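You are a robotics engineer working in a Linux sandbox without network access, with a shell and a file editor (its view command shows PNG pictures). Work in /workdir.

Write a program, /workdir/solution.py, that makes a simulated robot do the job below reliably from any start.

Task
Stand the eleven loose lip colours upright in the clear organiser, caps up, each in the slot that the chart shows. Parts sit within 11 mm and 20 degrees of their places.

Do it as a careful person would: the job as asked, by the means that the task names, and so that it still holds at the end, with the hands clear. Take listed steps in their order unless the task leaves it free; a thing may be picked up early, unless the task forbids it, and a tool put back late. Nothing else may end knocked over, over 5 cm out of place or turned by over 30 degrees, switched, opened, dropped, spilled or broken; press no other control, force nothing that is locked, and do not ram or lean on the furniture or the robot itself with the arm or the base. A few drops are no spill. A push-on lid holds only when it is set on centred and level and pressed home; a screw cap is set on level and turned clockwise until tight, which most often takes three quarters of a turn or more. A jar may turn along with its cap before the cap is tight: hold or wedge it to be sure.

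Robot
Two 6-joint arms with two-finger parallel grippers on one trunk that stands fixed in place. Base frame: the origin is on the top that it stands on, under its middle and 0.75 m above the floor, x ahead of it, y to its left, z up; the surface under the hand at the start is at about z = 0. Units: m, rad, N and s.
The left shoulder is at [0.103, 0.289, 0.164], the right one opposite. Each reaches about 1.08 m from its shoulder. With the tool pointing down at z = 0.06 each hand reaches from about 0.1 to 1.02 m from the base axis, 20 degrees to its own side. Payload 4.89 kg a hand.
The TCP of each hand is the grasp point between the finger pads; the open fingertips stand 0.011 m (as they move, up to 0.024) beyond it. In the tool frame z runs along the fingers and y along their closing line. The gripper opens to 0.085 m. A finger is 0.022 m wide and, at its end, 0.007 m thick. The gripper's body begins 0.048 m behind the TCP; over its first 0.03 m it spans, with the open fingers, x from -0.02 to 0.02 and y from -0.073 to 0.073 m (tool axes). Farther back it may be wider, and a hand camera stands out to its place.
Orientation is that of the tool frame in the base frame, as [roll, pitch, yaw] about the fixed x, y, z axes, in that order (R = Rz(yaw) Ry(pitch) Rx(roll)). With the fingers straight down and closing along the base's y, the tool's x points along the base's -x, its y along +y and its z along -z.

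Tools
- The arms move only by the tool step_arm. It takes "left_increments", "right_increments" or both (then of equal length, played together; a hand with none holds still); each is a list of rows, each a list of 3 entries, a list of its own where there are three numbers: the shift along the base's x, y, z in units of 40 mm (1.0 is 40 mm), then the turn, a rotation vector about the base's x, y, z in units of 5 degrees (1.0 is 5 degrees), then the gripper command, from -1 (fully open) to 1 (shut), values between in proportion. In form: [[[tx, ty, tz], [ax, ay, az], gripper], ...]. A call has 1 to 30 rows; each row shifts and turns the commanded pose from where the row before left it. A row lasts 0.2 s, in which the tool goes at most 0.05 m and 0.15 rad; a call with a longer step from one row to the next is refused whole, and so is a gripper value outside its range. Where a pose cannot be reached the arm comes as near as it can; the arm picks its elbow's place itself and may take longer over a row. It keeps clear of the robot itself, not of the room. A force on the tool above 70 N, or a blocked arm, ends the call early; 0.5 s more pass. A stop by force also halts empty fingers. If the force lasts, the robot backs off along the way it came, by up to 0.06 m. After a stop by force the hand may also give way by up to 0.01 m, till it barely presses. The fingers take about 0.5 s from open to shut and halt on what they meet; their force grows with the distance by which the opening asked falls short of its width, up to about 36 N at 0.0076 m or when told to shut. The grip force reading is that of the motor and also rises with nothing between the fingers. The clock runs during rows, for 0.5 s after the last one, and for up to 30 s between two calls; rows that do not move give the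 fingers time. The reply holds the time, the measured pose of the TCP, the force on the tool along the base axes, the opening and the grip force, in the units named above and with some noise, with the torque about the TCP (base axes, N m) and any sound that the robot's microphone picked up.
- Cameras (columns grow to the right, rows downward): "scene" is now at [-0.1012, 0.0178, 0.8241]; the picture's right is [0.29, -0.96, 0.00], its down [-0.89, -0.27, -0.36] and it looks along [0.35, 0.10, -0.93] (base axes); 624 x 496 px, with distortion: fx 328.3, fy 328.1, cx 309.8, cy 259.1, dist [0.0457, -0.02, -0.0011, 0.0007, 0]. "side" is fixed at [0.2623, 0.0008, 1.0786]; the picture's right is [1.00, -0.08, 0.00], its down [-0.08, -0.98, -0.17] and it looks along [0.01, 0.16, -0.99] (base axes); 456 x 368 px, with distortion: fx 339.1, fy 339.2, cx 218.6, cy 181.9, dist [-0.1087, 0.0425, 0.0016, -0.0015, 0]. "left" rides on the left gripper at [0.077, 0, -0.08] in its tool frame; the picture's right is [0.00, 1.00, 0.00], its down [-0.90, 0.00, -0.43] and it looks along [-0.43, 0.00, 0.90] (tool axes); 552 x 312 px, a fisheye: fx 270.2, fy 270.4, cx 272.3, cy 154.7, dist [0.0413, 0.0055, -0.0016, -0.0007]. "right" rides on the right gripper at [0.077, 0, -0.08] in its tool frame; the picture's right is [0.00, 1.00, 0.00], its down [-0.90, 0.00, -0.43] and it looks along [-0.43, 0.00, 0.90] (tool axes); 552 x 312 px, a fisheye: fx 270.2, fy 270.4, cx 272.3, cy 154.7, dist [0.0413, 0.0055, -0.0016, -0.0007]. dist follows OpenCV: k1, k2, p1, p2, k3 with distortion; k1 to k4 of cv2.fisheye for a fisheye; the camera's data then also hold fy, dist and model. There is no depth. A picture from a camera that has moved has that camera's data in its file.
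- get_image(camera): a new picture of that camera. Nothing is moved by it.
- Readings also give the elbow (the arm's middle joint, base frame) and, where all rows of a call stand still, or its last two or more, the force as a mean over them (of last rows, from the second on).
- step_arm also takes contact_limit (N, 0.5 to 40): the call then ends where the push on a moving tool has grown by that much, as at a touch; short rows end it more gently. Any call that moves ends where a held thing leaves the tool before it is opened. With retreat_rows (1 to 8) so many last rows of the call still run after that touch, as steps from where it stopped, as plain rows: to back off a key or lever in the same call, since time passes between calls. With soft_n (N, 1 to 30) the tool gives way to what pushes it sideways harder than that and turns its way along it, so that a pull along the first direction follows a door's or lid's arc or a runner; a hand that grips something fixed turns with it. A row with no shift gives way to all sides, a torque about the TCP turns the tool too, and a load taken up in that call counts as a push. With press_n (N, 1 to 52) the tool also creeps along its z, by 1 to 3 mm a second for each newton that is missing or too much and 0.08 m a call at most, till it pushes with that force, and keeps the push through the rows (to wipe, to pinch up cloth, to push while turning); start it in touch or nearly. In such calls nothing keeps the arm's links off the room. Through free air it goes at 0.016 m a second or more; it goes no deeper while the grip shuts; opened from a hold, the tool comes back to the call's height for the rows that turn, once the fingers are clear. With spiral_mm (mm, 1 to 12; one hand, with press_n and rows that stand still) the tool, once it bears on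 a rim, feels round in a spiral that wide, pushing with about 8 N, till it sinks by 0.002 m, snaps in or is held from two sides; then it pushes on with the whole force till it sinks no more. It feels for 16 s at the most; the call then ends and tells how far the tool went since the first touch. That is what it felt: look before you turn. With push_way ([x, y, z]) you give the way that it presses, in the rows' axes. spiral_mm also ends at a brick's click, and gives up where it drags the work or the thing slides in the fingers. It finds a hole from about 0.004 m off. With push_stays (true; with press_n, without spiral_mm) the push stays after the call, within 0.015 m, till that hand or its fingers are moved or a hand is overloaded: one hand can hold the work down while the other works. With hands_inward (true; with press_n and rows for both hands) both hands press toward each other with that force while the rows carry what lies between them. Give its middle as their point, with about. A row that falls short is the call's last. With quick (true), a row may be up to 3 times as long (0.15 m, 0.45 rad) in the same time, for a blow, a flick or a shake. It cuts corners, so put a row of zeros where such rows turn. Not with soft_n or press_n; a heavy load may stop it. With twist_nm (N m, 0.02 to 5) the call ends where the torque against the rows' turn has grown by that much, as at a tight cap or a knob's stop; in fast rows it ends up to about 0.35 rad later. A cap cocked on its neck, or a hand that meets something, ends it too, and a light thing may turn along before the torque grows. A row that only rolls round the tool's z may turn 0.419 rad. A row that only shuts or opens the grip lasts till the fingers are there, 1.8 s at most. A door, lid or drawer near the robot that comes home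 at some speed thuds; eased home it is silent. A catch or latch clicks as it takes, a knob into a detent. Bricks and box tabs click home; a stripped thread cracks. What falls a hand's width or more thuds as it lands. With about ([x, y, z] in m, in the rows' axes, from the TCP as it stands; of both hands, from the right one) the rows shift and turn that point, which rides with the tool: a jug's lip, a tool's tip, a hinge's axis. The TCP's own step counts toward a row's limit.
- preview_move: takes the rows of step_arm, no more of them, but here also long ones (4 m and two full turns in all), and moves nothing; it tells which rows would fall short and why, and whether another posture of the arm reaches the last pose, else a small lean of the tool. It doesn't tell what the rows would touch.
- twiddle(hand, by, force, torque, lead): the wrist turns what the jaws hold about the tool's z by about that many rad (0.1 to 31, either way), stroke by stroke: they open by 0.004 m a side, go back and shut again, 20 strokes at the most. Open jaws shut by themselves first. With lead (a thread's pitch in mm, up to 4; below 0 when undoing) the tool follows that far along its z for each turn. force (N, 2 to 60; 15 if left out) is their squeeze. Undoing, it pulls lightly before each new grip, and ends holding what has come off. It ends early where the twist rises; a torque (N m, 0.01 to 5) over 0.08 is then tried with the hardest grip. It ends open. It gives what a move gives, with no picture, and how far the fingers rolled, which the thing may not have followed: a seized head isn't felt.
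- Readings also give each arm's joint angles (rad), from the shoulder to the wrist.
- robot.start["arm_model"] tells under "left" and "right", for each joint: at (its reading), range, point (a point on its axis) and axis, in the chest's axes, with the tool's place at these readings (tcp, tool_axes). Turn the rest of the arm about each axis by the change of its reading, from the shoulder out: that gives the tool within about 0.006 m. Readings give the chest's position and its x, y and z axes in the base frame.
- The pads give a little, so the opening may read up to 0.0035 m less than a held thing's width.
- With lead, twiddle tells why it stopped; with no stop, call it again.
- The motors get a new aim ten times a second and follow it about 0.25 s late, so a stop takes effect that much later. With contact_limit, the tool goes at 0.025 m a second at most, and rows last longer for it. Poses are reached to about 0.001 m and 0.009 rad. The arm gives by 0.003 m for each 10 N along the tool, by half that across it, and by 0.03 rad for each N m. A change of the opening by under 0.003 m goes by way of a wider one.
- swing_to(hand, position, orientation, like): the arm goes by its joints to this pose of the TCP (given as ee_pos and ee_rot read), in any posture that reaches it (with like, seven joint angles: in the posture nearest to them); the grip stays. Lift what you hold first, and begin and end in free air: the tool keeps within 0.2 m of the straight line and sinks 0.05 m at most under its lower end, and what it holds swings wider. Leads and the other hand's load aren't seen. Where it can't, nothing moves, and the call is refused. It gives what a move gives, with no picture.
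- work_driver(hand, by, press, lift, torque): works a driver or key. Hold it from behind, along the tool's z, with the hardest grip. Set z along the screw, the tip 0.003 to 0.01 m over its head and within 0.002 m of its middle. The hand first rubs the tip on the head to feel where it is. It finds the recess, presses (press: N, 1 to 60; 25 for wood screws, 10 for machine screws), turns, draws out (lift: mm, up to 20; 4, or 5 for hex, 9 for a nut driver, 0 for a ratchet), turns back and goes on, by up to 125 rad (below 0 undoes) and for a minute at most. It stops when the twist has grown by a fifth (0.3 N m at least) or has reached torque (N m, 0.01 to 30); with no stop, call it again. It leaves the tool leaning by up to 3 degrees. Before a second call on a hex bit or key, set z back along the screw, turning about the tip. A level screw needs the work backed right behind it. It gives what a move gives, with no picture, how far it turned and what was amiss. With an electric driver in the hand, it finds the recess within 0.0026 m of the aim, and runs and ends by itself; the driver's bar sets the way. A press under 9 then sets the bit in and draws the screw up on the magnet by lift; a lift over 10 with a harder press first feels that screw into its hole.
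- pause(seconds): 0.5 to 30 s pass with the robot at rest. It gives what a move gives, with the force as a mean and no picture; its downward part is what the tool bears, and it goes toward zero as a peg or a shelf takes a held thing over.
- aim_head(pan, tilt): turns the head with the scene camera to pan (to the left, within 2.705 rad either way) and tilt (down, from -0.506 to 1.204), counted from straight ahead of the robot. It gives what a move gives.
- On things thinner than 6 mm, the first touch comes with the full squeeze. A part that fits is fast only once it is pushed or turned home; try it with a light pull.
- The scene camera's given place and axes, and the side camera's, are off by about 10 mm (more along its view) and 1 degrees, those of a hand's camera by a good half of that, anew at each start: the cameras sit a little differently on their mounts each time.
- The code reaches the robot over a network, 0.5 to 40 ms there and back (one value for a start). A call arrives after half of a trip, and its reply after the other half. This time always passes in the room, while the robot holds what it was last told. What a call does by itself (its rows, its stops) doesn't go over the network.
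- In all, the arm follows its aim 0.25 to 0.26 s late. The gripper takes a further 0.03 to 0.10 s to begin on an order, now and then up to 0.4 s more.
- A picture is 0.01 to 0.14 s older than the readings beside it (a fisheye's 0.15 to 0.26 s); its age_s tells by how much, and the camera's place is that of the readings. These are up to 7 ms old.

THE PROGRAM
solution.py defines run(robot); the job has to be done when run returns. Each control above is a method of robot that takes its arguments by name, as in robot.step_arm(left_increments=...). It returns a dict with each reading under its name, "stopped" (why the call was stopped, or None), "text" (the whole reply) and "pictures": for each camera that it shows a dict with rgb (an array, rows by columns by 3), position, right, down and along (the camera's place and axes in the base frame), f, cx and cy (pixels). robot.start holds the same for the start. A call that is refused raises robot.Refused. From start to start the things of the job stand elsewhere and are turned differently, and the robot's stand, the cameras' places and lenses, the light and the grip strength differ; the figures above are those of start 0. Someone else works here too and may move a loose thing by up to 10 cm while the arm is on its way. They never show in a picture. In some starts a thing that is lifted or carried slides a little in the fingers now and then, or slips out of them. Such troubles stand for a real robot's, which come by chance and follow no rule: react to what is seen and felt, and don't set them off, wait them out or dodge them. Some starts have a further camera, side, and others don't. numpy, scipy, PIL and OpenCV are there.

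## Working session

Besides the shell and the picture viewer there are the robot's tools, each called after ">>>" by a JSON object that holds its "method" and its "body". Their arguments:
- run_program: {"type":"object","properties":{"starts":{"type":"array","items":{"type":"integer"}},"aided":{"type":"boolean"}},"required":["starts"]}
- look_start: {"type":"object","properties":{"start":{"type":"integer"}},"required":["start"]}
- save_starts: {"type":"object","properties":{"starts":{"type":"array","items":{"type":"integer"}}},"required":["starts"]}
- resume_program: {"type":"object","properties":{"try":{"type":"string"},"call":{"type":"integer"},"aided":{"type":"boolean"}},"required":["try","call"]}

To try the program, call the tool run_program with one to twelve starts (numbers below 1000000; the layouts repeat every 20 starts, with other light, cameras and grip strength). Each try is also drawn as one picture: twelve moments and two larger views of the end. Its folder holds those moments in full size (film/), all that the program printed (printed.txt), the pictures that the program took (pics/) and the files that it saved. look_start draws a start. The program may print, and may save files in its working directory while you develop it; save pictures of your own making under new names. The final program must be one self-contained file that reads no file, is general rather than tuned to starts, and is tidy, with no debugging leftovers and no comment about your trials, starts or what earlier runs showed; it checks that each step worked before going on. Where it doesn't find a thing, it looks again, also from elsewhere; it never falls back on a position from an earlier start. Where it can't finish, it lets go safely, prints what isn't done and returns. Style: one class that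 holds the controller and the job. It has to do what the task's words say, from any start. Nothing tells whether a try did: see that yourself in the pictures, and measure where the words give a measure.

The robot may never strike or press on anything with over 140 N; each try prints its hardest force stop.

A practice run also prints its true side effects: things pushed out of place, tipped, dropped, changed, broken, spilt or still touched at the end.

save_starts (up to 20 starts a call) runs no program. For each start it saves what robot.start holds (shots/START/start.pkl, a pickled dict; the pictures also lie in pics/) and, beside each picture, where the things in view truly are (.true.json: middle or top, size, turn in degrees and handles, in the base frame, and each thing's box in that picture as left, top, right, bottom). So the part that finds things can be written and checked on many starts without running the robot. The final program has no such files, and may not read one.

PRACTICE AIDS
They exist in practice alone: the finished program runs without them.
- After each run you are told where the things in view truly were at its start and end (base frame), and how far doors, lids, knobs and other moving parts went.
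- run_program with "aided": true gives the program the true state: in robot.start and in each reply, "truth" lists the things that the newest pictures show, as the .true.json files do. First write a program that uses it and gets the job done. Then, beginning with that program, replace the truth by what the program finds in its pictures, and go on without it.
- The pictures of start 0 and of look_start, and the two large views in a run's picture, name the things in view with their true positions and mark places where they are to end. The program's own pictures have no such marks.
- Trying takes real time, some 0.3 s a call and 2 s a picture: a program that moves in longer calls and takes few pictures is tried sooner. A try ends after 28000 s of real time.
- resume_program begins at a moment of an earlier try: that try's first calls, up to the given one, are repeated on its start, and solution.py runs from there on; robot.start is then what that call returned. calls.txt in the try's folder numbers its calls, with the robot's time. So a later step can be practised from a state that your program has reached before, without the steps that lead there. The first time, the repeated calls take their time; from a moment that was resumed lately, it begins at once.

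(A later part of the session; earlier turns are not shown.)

>>> {"method": "run_program", "body": {"starts": [170,171,172,173,174,175,176,177,180,187,189,183]}}

```text
start 170: the program ran to its end; ended at 723 s after 542 calls; force stops 0; side effects: none; picture: runs/042_start170/film.png
truly, at the start (base frame, m): slim nude lip gloss middle [0.252, -0.116, 0.007], turned -93.0 degrees; coral lip gloss middle [0.241, -0.199, 0.007], turned -92.0 degrees; spare mauve lip gloss middle [0.23, 0.071, 0.008], turned -98.0 degrees; rose lip gloss middle [0.229, 0.171, 0.007], turned -96.0 degrees; grey lip gloss middle [0.23, 0.014, 0.008], turned -97.0 degrees; lilac lip gloss middle [0.253, -0.26, 0.008], turned -88.0 degrees; black lipstick middle [0.296, 0.004, 0.014], turned -28.0 degrees; blush pink lip gloss middle [0.239, -0.154, 0.009], turned -84.0 degrees; yellow lip gloss middle [0.224, 0.228, 0.011], turned -74.0 degrees; spare cherry lip gloss middle [0.283, -0.072, 0.008], turned -91.0 degrees; red and white lipstick middle [0.408, 0.259, 0.015], turned -170.0 degrees; dark teal lip gloss wand middle [0.427, -0.097, 0.103], turned -90.0 degrees; plum lip gloss wand middle [0.427, -0.072, 0.103], turned -90.0 degrees; pink rosette lip gloss wand middle [0.427, -0.124, 0.102], turned -90.0 degrees; beige square lip gloss wand middle [0.427, -0.05, 0.103], turned -90.0 degrees; lip colour chart middle [0.558, 0.041, 0.17], turned -88.0 degrees
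truly, at the end (base frame, m): slim nude lip gloss middle [0.374, -0.05, 0.05], turned 69.0 degrees; coral lip gloss middle [0.374, -0.075, 0.042], turned 89.0 degrees; spare mauve lip gloss middle [0.375, -0.102, 0.045], turned 132.0 degrees; rose lip gloss middle [0.374, -0.128, 0.043], turned 168.0 degrees; grey lip gloss middle [0.374, -0.154, 0.03], turned 124.0 degrees; lilac lip gloss middle [0.376, -0.18, 0.044], turned 135.0 degrees; black lipstick middle [0.348, -0.049, 0.017], turned -93.0 degrees; blush pink lip gloss middle [0.352, -0.075, 0.033], turned -126.0 degrees; yellow lip gloss middle [0.349, -0.103, 0.032], turned 72.0 degrees; spare cherry lip gloss middle [0.349, -0.154, 0.04], turned 75.0 degrees; red and white lipstick middle [0.35, -0.181, 0.018], turned 139.0 degrees; slim nude lip gloss wand middle [0.374, -0.05, 0.079], turned 69.0 degrees; beige square lip gloss wand middle [0.426, -0.051, 0.103], turned -90.0 degrees; plum lip gloss wand middle [0.427, -0.073, 0.103], turned -90.0 degrees; square dusty pink lip gloss wand middle [0.401, -0.051, 0.079], turned -90.0 degrees; dark teal lip gloss wand middle [0.427, -0.097, 0.103], turned -90.0 degrees
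truly, parts that move: grey-blue click pen button slides from 0 (shut) to 5 (open) mm: -0 at the start, -0 to -0 on the way, -0 at the end; white and lime pen button slides from 0 (shut) to 5 (open) mm: -0 at the start, -0 to -0 on the way, -0 at the end
Trouble: the pale pink gloss left the fingers
Trouble: the coral gloss left the fingers
Trouble: the nude gloss left the fingers
All eleven stand in their slots.

start 171: the program ran to its end; ended at 676 s after 497 calls; force stops 0; side effects: none; picture: runs/042_start171/film.png
truly, at the start (base frame, m): slim nude lip gloss middle [0.186, -0.079, 0.007], turned -88.0 degrees; coral lip gloss middle [0.218, -0.169, 0.007], turned -98.0 degrees; spare mauve lip gloss middle [0.182, 0.13, 0.008], turned -98.0 degrees; rose lip gloss middle [0.195, 0.217, 0.007], turned -96.0 degrees; grey lip gloss middle [0.256, 0.065, 0.008], turned -90.0 degrees; lilac lip gloss middle [0.223, -0.214, 0.008], turned -90.0 degrees; black lipstick middle [0.166, 0.028, 0.014], turned 3.0 degrees; blush pink lip gloss middle [0.225, -0.12, 0.009], turned -88.0 degrees; yellow lip gloss middle [0.177, 0.267, 0.011], turned -82.0 degrees; spare cherry lip gloss middle [0.189, -0.024, 0.008], turned -97.0 degrees; red and white lipstick middle [0.253, 0.268, 0.015], turned 156.0 degrees; grey-blue click pen button middle [0.548, 0.376, 0.168], slid to -0.0 (shut 0.0, open 0.005); mint pen cap middle [0.516, 0.371, 0.13], turned -59.0 degrees; short black pen cap middle [0.531, 0.375, 0.123], turned -58.0 degrees; green-capped pen cap middle [0.502, 0.342, 0.123], turned -59.0 degrees; gold pen cap middle [0.568, 0.346, 0.148], turned -59.0 degrees
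truly, at the end (base frame, m): slim nude lip gloss middle [0.324, 0.001, 0.05], turned 69.0 degrees; coral lip gloss middle [0.324, -0.027, 0.042], turned 92.0 degrees; spare mauve lip gloss middle [0.325, -0.053, 0.045], turned 126.0 degrees; rose lip gloss middle [0.324, -0.078, 0.043], turned 137.0 degrees; grey lip gloss middle [0.324, -0.104, 0.03], turned 124.0 degrees; lilac lip gloss middle [0.327, -0.129, 0.044], turned 135.0 degrees; black lipstick middle [0.299, -0.001, 0.017], turned -47.0 degrees; blush pink lip gloss middle [0.299, -0.025, 0.033], turned 20.0 degrees; yellow lip gloss middle [0.298, -0.054, 0.032], turned 80.0 degrees; spare cherry lip gloss middle [0.298, -0.102, 0.04], turned 74.0 degrees; red and white lipstick middle [0.299, -0.131, 0.018], turned 66.0 degrees; slim nude lip gloss wand middle [0.324, 0.001, 0.079], turned 69.0 degrees; beige square lip gloss wand middle [0.376, -0.001, 0.103], turned -90.0 degrees; plum lip gloss wand middle [0.376, -0.023, 0.103], turned -90.0 degrees; square dusty pink lip gloss wand middle [0.35, -0.001, 0.079], turned -90.0 degrees; dark teal lip gloss wand middle [0.377, -0.048, 0.103], turned -90.0 degrees
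truly, parts that move: grey-blue click pen button slides from 0 (shut) to 5 (open) mm: -0 at the start, -0 to -0 on the way, -0 at the end
All eleven stand in their slots.

start 172: the program ran to its end; ended at 662 s after 489 calls; force stops 0; side effects: none; picture: runs/042_start172/film.png
truly, at the start (base frame, m): slim nude lip gloss middle [0.269, -0.112, 0.007], turned -90.0 degrees; coral lip gloss middle [0.24, -0.209, 0.007], turned -94.0 degrees; spare mauve lip gloss middle [0.254, 0.072, 0.008], turned -92.0 degrees; rose lip gloss middle [0.242, 0.154, 0.007], turned -99.0 degrees; grey lip gloss middle [0.285, 0.024, 0.008], turned -100.0 degrees; lilac lip gloss middle [0.238, -0.252, 0.008], turned -78.0 degrees; black lipstick middle [0.281, -0.024, 0.014], turned -29.0 degrees; blush pink lip gloss middle [0.245, -0.148, 0.009], turned -90.0 degrees; yellow lip gloss middle [0.222, 0.224, 0.011], turned -76.0 degrees; spare cherry lip gloss middle [0.255, -0.071, 0.008], turned -85.0 degrees; red and white lipstick middle [0.315, 0.201, 0.015], turned 179.0 degrees; grey-blue click pen button middle [0.598, 0.327, 0.168], slid to -0.0 (shut 0.0, open 0.005); white and lime pen button middle [0.614, 0.313, 0.166], slid to -0.0 (shut 0.0, open 0.005); gold pen cap middle [0.618, 0.296, 0.148], turned -59.0 degrees; mint pen cap middle [0.566, 0.321, 0.13], turned -59.0 degrees; black gel pen cap middle [0.615, 0.28, 0.138], turned -59.0 degrees
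truly, at the end (base frame, m): slim nude lip gloss middle [0.375, -0.049, 0.05], turned 63.0 degrees; coral lip gloss middle [0.374, -0.077, 0.042], turned 90.0 degrees; spare mauve lip gloss middle [0.375, -0.103, 0.045], turned 128.0 degrees; rose lip gloss middle [0.375, -0.129, 0.043], turned 134.0 degrees; grey lip gloss middle [0.375, -0.154, 0.03], turned 129.0 degrees; lilac lip gloss middle [0.376, -0.179, 0.044], turned 135.0 degrees; black lipstick middle [0.349, -0.049, 0.017], turned -94.0 degrees; blush pink lip gloss middle [0.35, -0.076, 0.033], turned 25.0 degrees; yellow lip gloss middle [0.349, -0.102, 0.032], turned 72.0 degrees; spare cherry lip gloss middle [0.35, -0.153, 0.04], turned 73.0 degrees; red and white lipstick middle [0.35, -0.181, 0.018], turned 129.0 degrees; slim nude lip gloss wand middle [0.375, -0.049, 0.079], turned 63.0 degrees; beige square lip gloss wand middle [0.427, -0.05, 0.103], turned -90.0 degrees; plum lip gloss wand middle [0.427, -0.072, 0.103], turned -90.0 degrees; square dusty pink lip gloss wand middle [0.401, -0.051, 0.079], turned -90.0 degrees; dark teal lip gloss wand middle [0.427, -0.097, 0.103], turned -90.0 degrees
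truly, parts that move: grey-blue click pen button slides from 0 (shut) to 5 (open) mm: -0 at the start, -0 to -0 on the way, -0 at the end; white and lime pen button slides from 0 (shut) to 5 (open) mm: -0 at the start, -0 to -0 on the way, -0 at the end
All eleven stand in their slots.

start 173: the program ran to its end; ended at 797 s after 597 calls; force stops 0; side effects: none; picture: runs/042_start173/film.png
truly, at the start (base frame, m): slim nude lip gloss middle [0.245, -0.166, 0.007], turned -90.0 degrees; coral lip gloss middle [0.248, -0.249, 0.007], turned -93.0 degrees; spare mauve lip gloss middle [0.231, 0.041, 0.008], turned -80.0 degrees; rose lip gloss middle [0.252, 0.103, 0.007], turned -100.0 degrees; grey lip gloss middle [0.245, -0.024, 0.008], turned -104.0 degrees; lilac lip gloss middle [0.231, -0.31, 0.008], turned -93.0 degrees; black lipstick middle [0.311, -0.05, 0.014], turned -167.0 degrees; blush pink lip gloss middle [0.23, -0.207, 0.009], turned -98.0 degrees; yellow lip gloss middle [0.237, 0.161, 0.011], turned -91.0 degrees; spare cherry lip gloss middle [0.239, -0.114, 0.008], turned -111.0 degrees; red and white lipstick middle [0.399, 0.129, 0.015], turned -137.0 degrees; white and lime pen button middle [0.614, 0.263, 0.166], slid to -0.0 (shut 0.0, open 0.005); gold pen cap middle [0.618, 0.246, 0.148], turned -59.0 degrees; green-capped pen cap middle [0.552, 0.242, 0.123], turned -59.0 degrees; lilac highlighter pen cap middle [0.57, 0.215, 0.123], turned -58.0 degrees; mint pen cap middle [0.566, 0.271, 0.13], turned -59.0 degrees
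truly, at the end (base frame, m): slim nude lip gloss middle [0.373, -0.1, 0.05], turned 72.0 degrees; coral lip gloss middle [0.373, -0.126, 0.042], turned 92.0 degrees; spare mauve lip gloss middle [0.375, -0.152, 0.045], turned 126.0 degrees; rose lip gloss middle [0.375, -0.178, 0.043], turned 133.0 degrees; grey lip gloss middle [0.374, -0.203, 0.03], turned 131.0 degrees; lilac lip gloss middle [0.377, -0.23, 0.044], turned 143.0 degrees; black lipstick middle [0.348, -0.099, 0.017], turned -100.0 degrees; blush pink lip gloss middle [0.345, -0.127, 0.033], turned 3.0 degrees; yellow lip gloss middle [0.347, -0.153, 0.032], turned 69.0 degrees; spare cherry lip gloss middle [0.349, -0.206, 0.04], turned 77.0 degrees; red and white lipstick middle [0.35, -0.231, 0.018], turned -18.0 degrees; slim nude lip gloss wand middle [0.373, -0.1, 0.079], turned 72.0 degrees; beige square lip gloss wand middle [0.425, -0.1, 0.103], turned -90.0 degrees; plum lip gloss wand middle [0.426, -0.122, 0.103], turned -90.0 degrees; square dusty pink lip gloss wand middle [0.399, -0.1, 0.079], turned -90.0 degrees; dark teal lip gloss wand middle [0.426, -0.147, 0.103], turned -90.0 degrees
truly, parts that move: white and lime pen button slides from 0 (shut) to 5 (open) mm: -0 at the start, -0 to -0 on the way, -0 at the end
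Trouble: the red and white lipstick left the fingers
Trouble: the pale pink gloss left the fingers
Trouble: the pale pink gloss left the fingers
All eleven stand in their slots.

start 174: the program ran to its end; ended at 653 s after 487 calls; force stops 0; side effects: none; picture: runs/042_start174/film.png
truly, at the start (base frame, m): slim nude lip gloss middle [0.19, -0.171, 0.007], turned -93.0 degrees; coral lip gloss middle [0.22, -0.251, 0.007], turned -89.0 degrees; spare mauve lip gloss middle [0.182, 0.037, 0.008], turned -84.0 degrees; rose lip gloss middle [0.181, 0.11, 0.007], turned -88.0 degrees; grey lip gloss middle [0.219, -0.008, 0.008], turned -82.0 degrees; lilac lip gloss middle [0.173, -0.322, 0.008], turned -107.0 degrees; black lipstick middle [0.258, -0.053, 0.014], turned 77.0 degrees; blush pink lip gloss middle [0.178, -0.209, 0.009], turned -95.0 degrees; yellow lip gloss middle [0.171, 0.182, 0.011], turned -84.0 degrees; spare cherry lip gloss middle [0.218, -0.116, 0.008], turned -88.0 degrees; red and white lipstick middle [0.27, 0.097, 0.015], turned -16.0 degrees; lilac highlighter pen cap middle [0.52, 0.215, 0.123], turned -58.0 degrees; grey-capped pen cap middle [0.507, 0.226, 0.119], turned -59.0 degrees; green-capped pen cap middle [0.502, 0.242, 0.123], turned -59.0 degrees; mint pen cap middle [0.516, 0.271, 0.13], turned -59.0 degrees; white and lime pen button middle [0.564, 0.263, 0.166], slid to -0.0 (shut 0.0, open 0.005)
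truly, at the end (base frame, m): slim nude lip gloss middle [0.324, -0.1, 0.05], turned 66.0 degrees; coral lip gloss middle [0.324, -0.127, 0.042], turned 89.0 degrees; spare mauve lip gloss middle [0.326, -0.153, 0.045], turned 129.0 degrees; rose lip gloss middle [0.325, -0.179, 0.043], turned 145.0 degrees; grey lip gloss middle [0.325, -0.204, 0.03], turned 124.0 degrees; lilac lip gloss middle [0.326, -0.229, 0.044], turned 136.0 degrees; black lipstick middle [0.298, -0.1, 0.017], turned 27.0 degrees; blush pink lip gloss middle [0.301, -0.125, 0.033], turned 25.0 degrees; yellow lip gloss middle [0.299, -0.152, 0.032], turned 58.0 degrees; spare cherry lip gloss middle [0.3, -0.206, 0.04], turned 76.0 degrees; red and white lipstick middle [0.3, -0.231, 0.018], turned -37.0 degrees; slim nude lip gloss wand middle [0.324, -0.1, 0.079], turned 66.0 degrees; beige square lip gloss wand middle [0.376, -0.101, 0.103], turned -90.0 degrees; plum lip gloss wand middle [0.377, -0.122, 0.103], turned -90.0 degrees; square dusty pink lip gloss wand middle [0.35, -0.101, 0.079], turned -90.0 degrees; dark teal lip gloss wand middle [0.377, -0.147, 0.103], turned -90.0 degrees
truly, parts that move: white and lime pen button slides from 0 (shut) to 5 (open) mm: -0 at the start, -0 to -0 on the way, -0 at the end
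All eleven stand in their slots.

start 175: the program ran to its end; ended at 708 s after 520 calls; force stops 0; side effects: none; picture: runs/042_start175/film.png
truly, at the start (base frame, m): slim nude lip gloss middle [0.243, -0.124, 0.007], turned -98.0 degrees; coral lip gloss middle [0.269, -0.211, 0.007], turned -97.0 degrees; spare mauve lip gloss middle [0.244, 0.081, 0.008], turned -89.0 degrees; rose lip gloss middle [0.229, 0.173, 0.007], turned -91.0 degrees; grey lip gloss middle [0.235, 0.037, 0.008], turned -82.0 degrees; lilac lip gloss middle [0.228, -0.258, 0.008], turned -81.0 degrees; black lipstick middle [0.31, -0.001, 0.014], turned 56.0 degrees; blush pink lip gloss middle [0.249, -0.165, 0.009], turned -82.0 degrees; yellow lip gloss middle [0.232, 0.225, 0.011], turned -92.0 degrees; spare cherry lip gloss middle [0.231, -0.073, 0.008], turned -84.0 degrees; red and white lipstick middle [0.318, 0.095, 0.015], turned 154.0 degrees; grey-blue click pen button middle [0.598, 0.327, 0.168], slid to -0.0 (shut 0.0, open 0.005); green-capped pen cap middle [0.552, 0.292, 0.123], turned -59.0 degrees; lilac highlighter pen cap middle [0.57, 0.265, 0.123], turned -58.0 degrees; grey-capped pen cap middle [0.556, 0.276, 0.119], turned -59.0 degrees; white and lime pen button middle [0.614, 0.313, 0.166], slid to -0.0 (shut 0.0, open 0.005)
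truly, at the end (base frame, m): slim nude lip gloss middle [0.375, -0.049, 0.05], turned 68.0 degrees; coral lip gloss middle [0.375, -0.075, 0.042], turned 88.0 degrees; spare mauve lip gloss middle [0.375, -0.102, 0.045], turned 129.0 degrees; rose lip gloss middle [0.376, -0.13, 0.043], turned -152.0 degrees; grey lip gloss middle [0.375, -0.154, 0.03], turned 125.0 degrees; lilac lip gloss middle [0.378, -0.179, 0.044], turned 137.0 degrees; black lipstick middle [0.349, -0.051, 0.017], turned -9.0 degrees; blush pink lip gloss middle [0.349, -0.076, 0.033], turned 20.0 degrees; yellow lip gloss middle [0.349, -0.103, 0.032], turned 70.0 degrees; spare cherry lip gloss middle [0.349, -0.152, 0.04], turned 75.0 degrees; red and white lipstick middle [0.348, -0.181, 0.018], turned 134.0 degrees; slim nude lip gloss wand middle [0.375, -0.049, 0.079], turned 68.0 degrees; beige square lip gloss wand middle [0.426, -0.051, 0.103], turned -90.0 degrees; plum lip gloss wand middle [0.426, -0.073, 0.103], turned -90.0 degrees; square dusty pink lip gloss wand middle [0.4, -0.052, 0.079], turned -90.0 degrees; dark teal lip gloss wand middle [0.426, -0.098, 0.103], turned -90.0 degrees
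truly, parts that move: grey-blue click pen button slides from 0 (shut) to 5 (open) mm: -0 at the start, -0 to -0 on the way, -0 at the end; white and lime pen button slides from 0 (shut) to 5 (open) mm: -0 at the start, -0 to -0 on the way, -0 at the end
Trouble: the rose gloss left the fingers
Trouble: the lilac gloss has swung in the fingers
All eleven stand in their slots.

start 176: the program ran to its end; ended at 642 s after 477 calls; force stops 0; side effects: none; picture: runs/042_start176/film.png
truly, at the start (base frame, m): slim nude lip gloss middle [0.258, -0.124, 0.007], turned -96.0 degrees; coral lip gloss middle [0.28, -0.221, 0.007], turned -95.0 degrees; spare mauve lip gloss middle [0.243, 0.082, 0.008], turned -77.0 degrees; rose lip gloss middle [0.245, 0.172, 0.007], turned -90.0 degrees; grey lip gloss middle [0.236, 0.021, 0.008], turned -84.0 degrees; lilac lip gloss middle [0.272, -0.26, 0.008], turned -86.0 degrees; black lipstick middle [0.285, -0.027, 0.014], turned 107.0 degrees; blush pink lip gloss middle [0.276, -0.18, 0.009], turned -99.0 degrees; yellow lip gloss middle [0.242, 0.21, 0.011], turned -91.0 degrees; spare cherry lip gloss middle [0.271, -0.067, 0.008], turned -95.0 degrees; red and white lipstick middle [0.363, 0.251, 0.015], turned 66.0 degrees; green-capped pen cap middle [0.552, 0.292, 0.123], turned -59.0 degrees; grey-capped pen cap middle [0.556, 0.276, 0.119], turned -59.0 degrees; grey-blue click pen button middle [0.598, 0.327, 0.168], slid to -0.0 (shut 0.0, open 0.005); mint pen cap middle [0.566, 0.321, 0.13], turned -59.0 degrees; lilac highlighter pen cap middle [0.57, 0.265, 0.123], turned -58.0 degrees
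truly, at the end (base frame, m): slim nude lip gloss middle [0.374, -0.05, 0.05], turned 69.0 degrees; coral lip gloss middle [0.375, -0.076, 0.042], turned 89.0 degrees; spare mauve lip gloss middle [0.374, -0.102, 0.045], turned 125.0 degrees; rose lip gloss middle [0.374, -0.13, 0.043], turned 153.0 degrees; grey lip gloss middle [0.376, -0.155, 0.03], turned 126.0 degrees; lilac lip gloss middle [0.377, -0.179, 0.044], turned 135.0 degrees; black lipstick middle [0.347, -0.049, 0.017], turned 42.0 degrees; blush pink lip gloss middle [0.347, -0.076, 0.033], turned 25.0 degrees; yellow lip gloss middle [0.349, -0.103, 0.032], turned 72.0 degrees; spare cherry lip gloss middle [0.35, -0.154, 0.04], turned 73.0 degrees; red and white lipstick middle [0.349, -0.181, 0.018], turned 0.0 degrees; slim nude lip gloss wand middle [0.374, -0.05, 0.079], turned 69.0 degrees; beige square lip gloss wand middle [0.427, -0.05, 0.103], turned -90.0 degrees; plum lip gloss wand middle [0.427, -0.072, 0.103], turned -90.0 degrees; square dusty pink lip gloss wand middle [0.401, -0.051, 0.079], turned -90.0 degrees; dark teal lip gloss wand middle [0.427, -0.097, 0.103], turned -90.0 degrees
truly, parts that move: grey-blue click pen button slides from 0 (shut) to 5 (open) mm: -0 at the start, -0 to -0 on the way, -0 at the end
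All eleven stand in their slots.

start 177: the program ran to its end; ended at 662 s after 485 calls; force stops 0; side effects: none; picture: runs/042_start177/film.png
truly, at the start (base frame, m): slim nude lip gloss middle [0.187, -0.105, 0.007], turned -92.0 degrees; coral lip gloss middle [0.214, -0.203, 0.007], turned -88.0 degrees; spare mauve lip gloss middle [0.183, 0.079, 0.008], turned -103.0 degrees; rose lip gloss middle [0.195, 0.172, 0.007], turned -90.0 degrees; grey lip gloss middle [0.234, 0.028, 0.008], turned -89.0 degrees; lilac lip gloss middle [0.211, -0.261, 0.008], turned -85.0 degrees; black lipstick middle [0.249, -0.029, 0.014], turned 34.0 degrees; blush pink lip gloss middle [0.191, -0.163, 0.009], turned -82.0 degrees; yellow lip gloss middle [0.184, 0.21, 0.011], turned -85.0 degrees; spare cherry lip gloss middle [0.194, -0.069, 0.008], turned -93.0 degrees; red and white lipstick middle [0.222, 0.131, 0.015], turned -39.0 degrees; grey-blue click pen button middle [0.548, 0.327, 0.168], slid to -0.0 (shut 0.0, open 0.005); white and lime pen button middle [0.564, 0.313, 0.166], slid to -0.0 (shut 0.0, open 0.005); dark teal lip gloss wand middle [0.377, -0.097, 0.103], turned -90.0 degrees; pink rosette lip gloss wand middle [0.377, -0.124, 0.102], turned -90.0 degrees; plum lip gloss wand middle [0.377, -0.072, 0.103], turned -90.0 degrees
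truly, at the end (base frame, m): slim nude lip gloss middle [0.324, -0.05, 0.05], turned 67.0 degrees; coral lip gloss middle [0.325, -0.075, 0.042], turned 91.0 degrees; spare mauve lip gloss middle [0.325, -0.102, 0.045], turned 124.0 degrees; rose lip gloss middle [0.326, -0.128, 0.043], turned 134.0 degrees; grey lip gloss middle [0.325, -0.156, 0.03], turned 126.0 degrees; lilac lip gloss middle [0.326, -0.18, 0.044], turned 135.0 degrees; black lipstick middle [0.298, -0.05, 0.017], turned -16.0 degrees; blush pink lip gloss middle [0.299, -0.075, 0.033], turned 37.0 degrees; yellow lip gloss middle [0.298, -0.103, 0.032], turned 63.0 degrees; spare cherry lip gloss middle [0.298, -0.156, 0.04], turned 77.0 degrees; red and white lipstick middle [0.3, -0.18, 0.018], turned -74.0 degrees; slim nude lip gloss wand middle [0.324, -0.05, 0.079], turned 67.0 degrees; beige square lip gloss wand middle [0.376, -0.05, 0.103], turned -90.0 degrees; plum lip gloss wand middle [0.377, -0.072, 0.103], turned -90.0 degrees; square dusty pink lip gloss wand middle [0.35, -0.051, 0.079], turned -90.0 degrees; dark teal lip gloss wand middle [0.377, -0.097, 0.103], turned -90.0 degrees
truly, parts that move: grey-blue click pen button slides from 0 (shut) to 5 (open) mm: -0 at the start, -0 to -0 on the way, -0 at the end; white and lime pen button slides from 0 (shut) to 5 (open) mm: -0 at the start, -0 to -0 on the way, -0 at the end
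All eleven stand in their slots.

start 180: the program ran to its end; ended at 666 s after 483 calls; force stops 0; side effects: none; picture: runs/042_start180/film.png
truly, at the start (base frame, m): slim nude lip gloss middle [0.263, -0.059, 0.007], turned -83.0 degrees; coral lip gloss middle [0.273, -0.154, 0.007], turned -78.0 degrees; spare mauve lip gloss middle [0.226, 0.137, 0.008], turned -103.0 degrees; rose lip gloss middle [0.243, 0.231, 0.007], turned -79.0 degrees; grey lip gloss middle [0.273, 0.089, 0.008], turned -81.0 degrees; lilac lip gloss middle [0.226, -0.218, 0.008], turned -109.0 degrees; black lipstick middle [0.215, 0.032, 0.014], turned 130.0 degrees; blush pink lip gloss middle [0.244, -0.101, 0.009], turned -89.0 degrees; yellow lip gloss middle [0.23, 0.285, 0.011], turned -98.0 degrees; spare cherry lip gloss middle [0.258, -0.014, 0.008], turned -83.0 degrees; red and white lipstick middle [0.336, 0.19, 0.015], turned -33.0 degrees; grey-blue click pen button middle [0.598, 0.376, 0.168], slid to -0.0 (shut 0.0, open 0.005); white and lime pen button middle [0.614, 0.363, 0.166], slid to -0.0 (shut 0.0, open 0.005); lamp head middle [0.55, 0.67, 0.153], turned to -0.1 degrees (shut -15.0, open 50.0); mint pen cap middle [0.566, 0.371, 0.13], turned -59.0 degrees; short black pen cap middle [0.581, 0.375, 0.123], turned -58.0 degrees
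truly, at the end (base frame, m): slim nude lip gloss middle [0.374, -0.001, 0.05], turned 71.0 degrees; coral lip gloss middle [0.374, -0.028, 0.042], turned 91.0 degrees; spare mauve lip gloss middle [0.375, -0.053, 0.045], turned 126.0 degrees; rose lip gloss middle [0.375, -0.078, 0.043], turned 137.0 degrees; grey lip gloss middle [0.376, -0.106, 0.03], turned 126.0 degrees; lilac lip gloss middle [0.377, -0.13, 0.044], turned 135.0 degrees; black lipstick middle [0.349, 0.0, 0.017], turned 65.0 degrees; blush pink lip gloss middle [0.35, -0.025, 0.033], turned 25.0 degrees; yellow lip gloss middle [0.349, -0.053, 0.032], turned 76.0 degrees; spare cherry lip gloss middle [0.348, -0.106, 0.04], turned 75.0 degrees; red and white lipstick middle [0.349, -0.131, 0.018], turned -83.0 degrees; slim nude lip gloss wand middle [0.374, -0.001, 0.079], turned 71.0 degrees; beige square lip gloss wand middle [0.427, 0.0, 0.103], turned -90.0 degrees; plum lip gloss wand middle [0.427, -0.022, 0.103], turned -90.0 degrees; square dusty pink lip gloss wand middle [0.401, -0.001, 0.079], turned -90.0 degrees; dark teal lip gloss wand middle [0.427, -0.047, 0.103], turned -90.0 degrees
truly, parts that move: grey-blue click pen button slides from 0 (shut) to 5 (open) mm: -0 at the start, -0 to -0 on the way, -0 at the end; white and lime pen button slides from 0 (shut) to 5 (open) mm: -0 at the start, -0 to -0 on the way, -0 at the end; lamp head turns from -15 (shut) to 50 (open) degrees: -0.1 at the start, -0.1 to -0.1 on the way, -0.1 at the end
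All eleven stand in their slots.

start 187: the program ran to its end; ended at 669 s after 492 calls; force stops 0; side effects: none; picture: runs/042_start187/film.png
truly, at the start (base frame, m): slim nude lip gloss middle [0.251, -0.102, 0.007], turned -94.0 degrees; coral lip gloss middle [0.237, -0.206, 0.007], turned -94.0 degrees; spare mauve lip gloss middle [0.238, 0.093, 0.008], turned -97.0 degrees; rose lip gloss middle [0.239, 0.167, 0.007], turned -117.0 degrees; grey lip gloss middle [0.233, 0.026, 0.008], turned -80.0 degrees; lilac lip gloss middle [0.27, -0.248, 0.008], turned -89.0 degrees; black lipstick middle [0.288, -0.008, 0.014], turned 6.0 degrees; blush pink lip gloss middle [0.284, -0.162, 0.009], turned -98.0 degrees; yellow lip gloss middle [0.234, 0.233, 0.011], turned -88.0 degrees; spare cherry lip gloss middle [0.258, -0.064, 0.008], turned -87.0 degrees; red and white lipstick middle [0.414, 0.187, 0.015], turned -95.0 degrees; grey-blue click pen button middle [0.598, 0.327, 0.168], slid to -0.0 (shut 0.0, open 0.005); dark teal lip gloss wand middle [0.427, -0.097, 0.103], turned -90.0 degrees; plum lip gloss wand middle [0.427, -0.072, 0.103], turned -90.0 degrees; green-capped pen cap middle [0.552, 0.292, 0.123], turned -59.0 degrees; mint pen cap middle [0.566, 0.321, 0.13], turned -59.0 degrees
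truly, at the end (base frame, m): slim nude lip gloss middle [0.374, -0.051, 0.05], turned 70.0 degrees; coral lip gloss middle [0.373, -0.079, 0.042], turned 92.0 degrees; spare mauve lip gloss middle [0.375, -0.106, 0.045], turned 131.0 degrees; rose lip gloss middle [0.374, -0.132, 0.043], turned 136.0 degrees; grey lip gloss middle [0.376, -0.157, 0.03], turned 124.0 degrees; lilac lip gloss middle [0.376, -0.182, 0.044], turned 136.0 degrees; black lipstick middle [0.348, -0.052, 0.017], turned -54.0 degrees; blush pink lip gloss middle [0.349, -0.076, 0.033], turned 23.0 degrees; yellow lip gloss middle [0.348, -0.104, 0.032], turned 69.0 degrees; spare cherry lip gloss middle [0.348, -0.158, 0.04], turned 76.0 degrees; red and white lipstick middle [0.349, -0.183, 0.018], turned -128.0 degrees; slim nude lip gloss wand middle [0.374, -0.051, 0.079], turned 70.0 degrees; beige square lip gloss wand middle [0.425, -0.052, 0.103], turned -90.0 degrees; plum lip gloss wand middle [0.426, -0.074, 0.103], turned -90.0 degrees; square dusty pink lip gloss wand middle [0.399, -0.052, 0.079], turned -90.0 degrees; dark teal lip gloss wand middle [0.426, -0.099, 0.103], turned -90.0 degrees
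truly, parts that move: grey-blue click pen button slides from 0 (shut) to 5 (open) mm: -0 at the start, -0 to -0 on the way, -0 at the end; white and lime pen button slides from 0 (shut) to 5 (open) mm: -0 at the start, -0 to -0 on the way, -0 at the end
All eleven stand in their slots.

start 189: the program ran to its end; ended at 668 s after 481 calls; force stops 0; side effects: none; picture: runs/042_start189/film.png
truly, at the start (base frame, m): slim nude lip gloss middle [0.237, -0.17, 0.007], turned -92.0 degrees; coral lip gloss middle [0.228, -0.266, 0.007], turned -79.0 degrees; spare mauve lip gloss middle [0.226, 0.036, 0.008], turned -93.0 degrees; rose lip gloss middle [0.232, 0.111, 0.007], turned -90.0 degrees; grey lip gloss middle [0.249, -0.024, 0.008], turned -98.0 degrees; lilac lip gloss middle [0.248, -0.326, 0.008], turned -88.0 degrees; black lipstick middle [0.27, -0.068, 0.014], turned 134.0 degrees; blush pink lip gloss middle [0.287, -0.217, 0.009], turned -79.0 degrees; yellow lip gloss middle [0.22, 0.164, 0.011], turned -91.0 degrees; spare cherry lip gloss middle [0.259, -0.13, 0.008], turned -101.0 degrees; red and white lipstick middle [0.326, 0.151, 0.015], turned 48.0 degrees; white and lime pen button middle [0.614, 0.263, 0.166], slid to -0.0 (shut 0.0, open 0.005); mint pen cap middle [0.566, 0.271, 0.13], turned -59.0 degrees; green-capped pen cap middle [0.552, 0.242, 0.123], turned -59.0 degrees; gold pen cap middle [0.618, 0.246, 0.148], turned -59.0 degrees; brick-red lip gloss wand middle [0.428, -0.23, 0.095], turned -90.0 degrees
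truly, at the end (base frame, m): slim nude lip gloss middle [0.374, -0.101, 0.05], turned 71.0 degrees; coral lip gloss middle [0.374, -0.127, 0.042], turned 92.0 degrees; spare mauve lip gloss middle [0.375, -0.153, 0.045], turned 126.0 degrees; rose lip gloss middle [0.374, -0.178, 0.043], turned 123.0 degrees; grey lip gloss middle [0.376, -0.205, 0.03], turned 129.0 degrees; lilac lip gloss middle [0.377, -0.228, 0.044], turned 136.0 degrees; black lipstick middle [0.349, -0.099, 0.017], turned 84.0 degrees; blush pink lip gloss middle [0.349, -0.126, 0.033], turned 25.0 degrees; yellow lip gloss middle [0.349, -0.152, 0.032], turned 78.0 degrees; spare cherry lip gloss middle [0.35, -0.205, 0.04], turned 76.0 degrees; red and white lipstick middle [0.35, -0.23, 0.018], turned 12.0 degrees; slim nude lip gloss wand middle [0.374, -0.101, 0.079], turned 71.0 degrees; beige square lip gloss wand middle [0.427, -0.1, 0.103], turned -90.0 degrees; plum lip gloss wand middle [0.427, -0.122, 0.103], turned -90.0 degrees; square dusty pink lip gloss wand middle [0.401, -0.101, 0.079], turned -90.0 degrees; dark teal lip gloss wand middle [0.427, -0.147, 0.103], turned -90.0 degrees
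truly, parts that move: white and lime pen button slides from 0 (shut) to 5 (open) mm: -0 at the start, -0 to -0 on the way, -0 at the end
All eleven stand in their slots.

start 183: the program ran to its end; ended at 1041 s after 839 calls; force stops 0; side effects: none; picture: runs/042_start183/film.png
truly, at the start (base frame, m): slim nude lip gloss middle [0.195, -0.116, 0.007], turned -90.0 degrees; coral lip gloss middle [0.214, -0.21, 0.007], turned -92.0 degrees; spare mauve lip gloss middle [0.195, 0.076, 0.008], turned -90.0 degrees; rose lip gloss middle [0.185, 0.172, 0.007], turned -91.0 degrees; grey lip gloss middle [0.228, 0.038, 0.008], turned -93.0 degrees; lilac lip gloss middle [0.186, -0.245, 0.008], turned -88.0 degrees; black lipstick middle [0.127, -0.024, 0.014], turned -34.0 degrees; blush pink lip gloss middle [0.173, -0.162, 0.009], turned -94.0 degrees; yellow lip gloss middle [0.188, 0.238, 0.011], turned -94.0 degrees; spare cherry lip gloss middle [0.228, -0.076, 0.008], turned -108.0 degrees; red and white lipstick middle [0.27, 0.16, 0.015], turned 95.0 degrees; plum lip gloss wand middle [0.377, -0.072, 0.103], turned -90.0 degrees; dark teal lip gloss wand middle [0.377, -0.097, 0.103], turned -90.0 degrees; beige square lip gloss wand middle [0.377, -0.05, 0.103], turned -90.0 degrees; grey-blue click pen button middle [0.548, 0.326, 0.168], slid to -0.0 (shut 0.0, open 0.005); pink rosette lip gloss wand middle [0.377, -0.124, 0.102], turned -90.0 degrees
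truly, at the end (base frame, m): slim nude lip gloss middle [0.325, -0.049, 0.05], turned 70.0 degrees; coral lip gloss middle [0.324, -0.076, 0.042], turned 91.0 degrees; spare mauve lip gloss middle [0.326, -0.103, 0.045], turned 130.0 degrees; rose lip gloss middle [0.327, -0.128, 0.043], turned 135.0 degrees; grey lip gloss middle [0.326, -0.155, 0.03], turned 130.0 degrees; lilac lip gloss middle [0.327, -0.179, 0.044], turned 104.0 degrees; black lipstick middle [0.299, -0.049, 0.017], turned -62.0 degrees; blush pink lip gloss middle [0.299, -0.077, 0.033], turned 26.0 degrees; yellow lip gloss middle [0.3, -0.102, 0.032], turned 66.0 degrees; spare cherry lip gloss middle [0.3, -0.155, 0.04], turned 74.0 degrees; red and white lipstick middle [0.299, -0.178, 0.018], turned 60.0 degrees; slim nude lip gloss wand middle [0.325, -0.049, 0.079], turned 70.0 degrees; beige square lip gloss wand middle [0.376, -0.05, 0.103], turned -90.0 degrees; plum lip gloss wand middle [0.377, -0.072, 0.103], turned -90.0 degrees; square dusty pink lip gloss wand middle [0.351, -0.051, 0.079], turned -90.0 degrees; dark teal lip gloss wand middle [0.377, -0.097, 0.103], turned -90.0 degrees
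truly, parts that move: grey-blue click pen button slides from 0 (shut) to 5 (open) mm: -0 at the start, -0 to -0 on the way, -0 at the end; white and lime pen button slides from 0 (shut) to 5 (open) mm: -0 at the start, -0 to -0 on the way, -0 at the end
Trouble: the left arm did not get where it was sent
Trouble: the black lipstick has slid in the fingers
Trouble: the lilac gloss left the fingers
Trouble: the cherry gloss is not where it was
Trouble: the cherry gloss was not found
Trouble: the cherry gloss was not found
Trouble: the cherry gloss was not found
Trouble: the lilac gloss is not where it was
All eleven stand in their slots.
```

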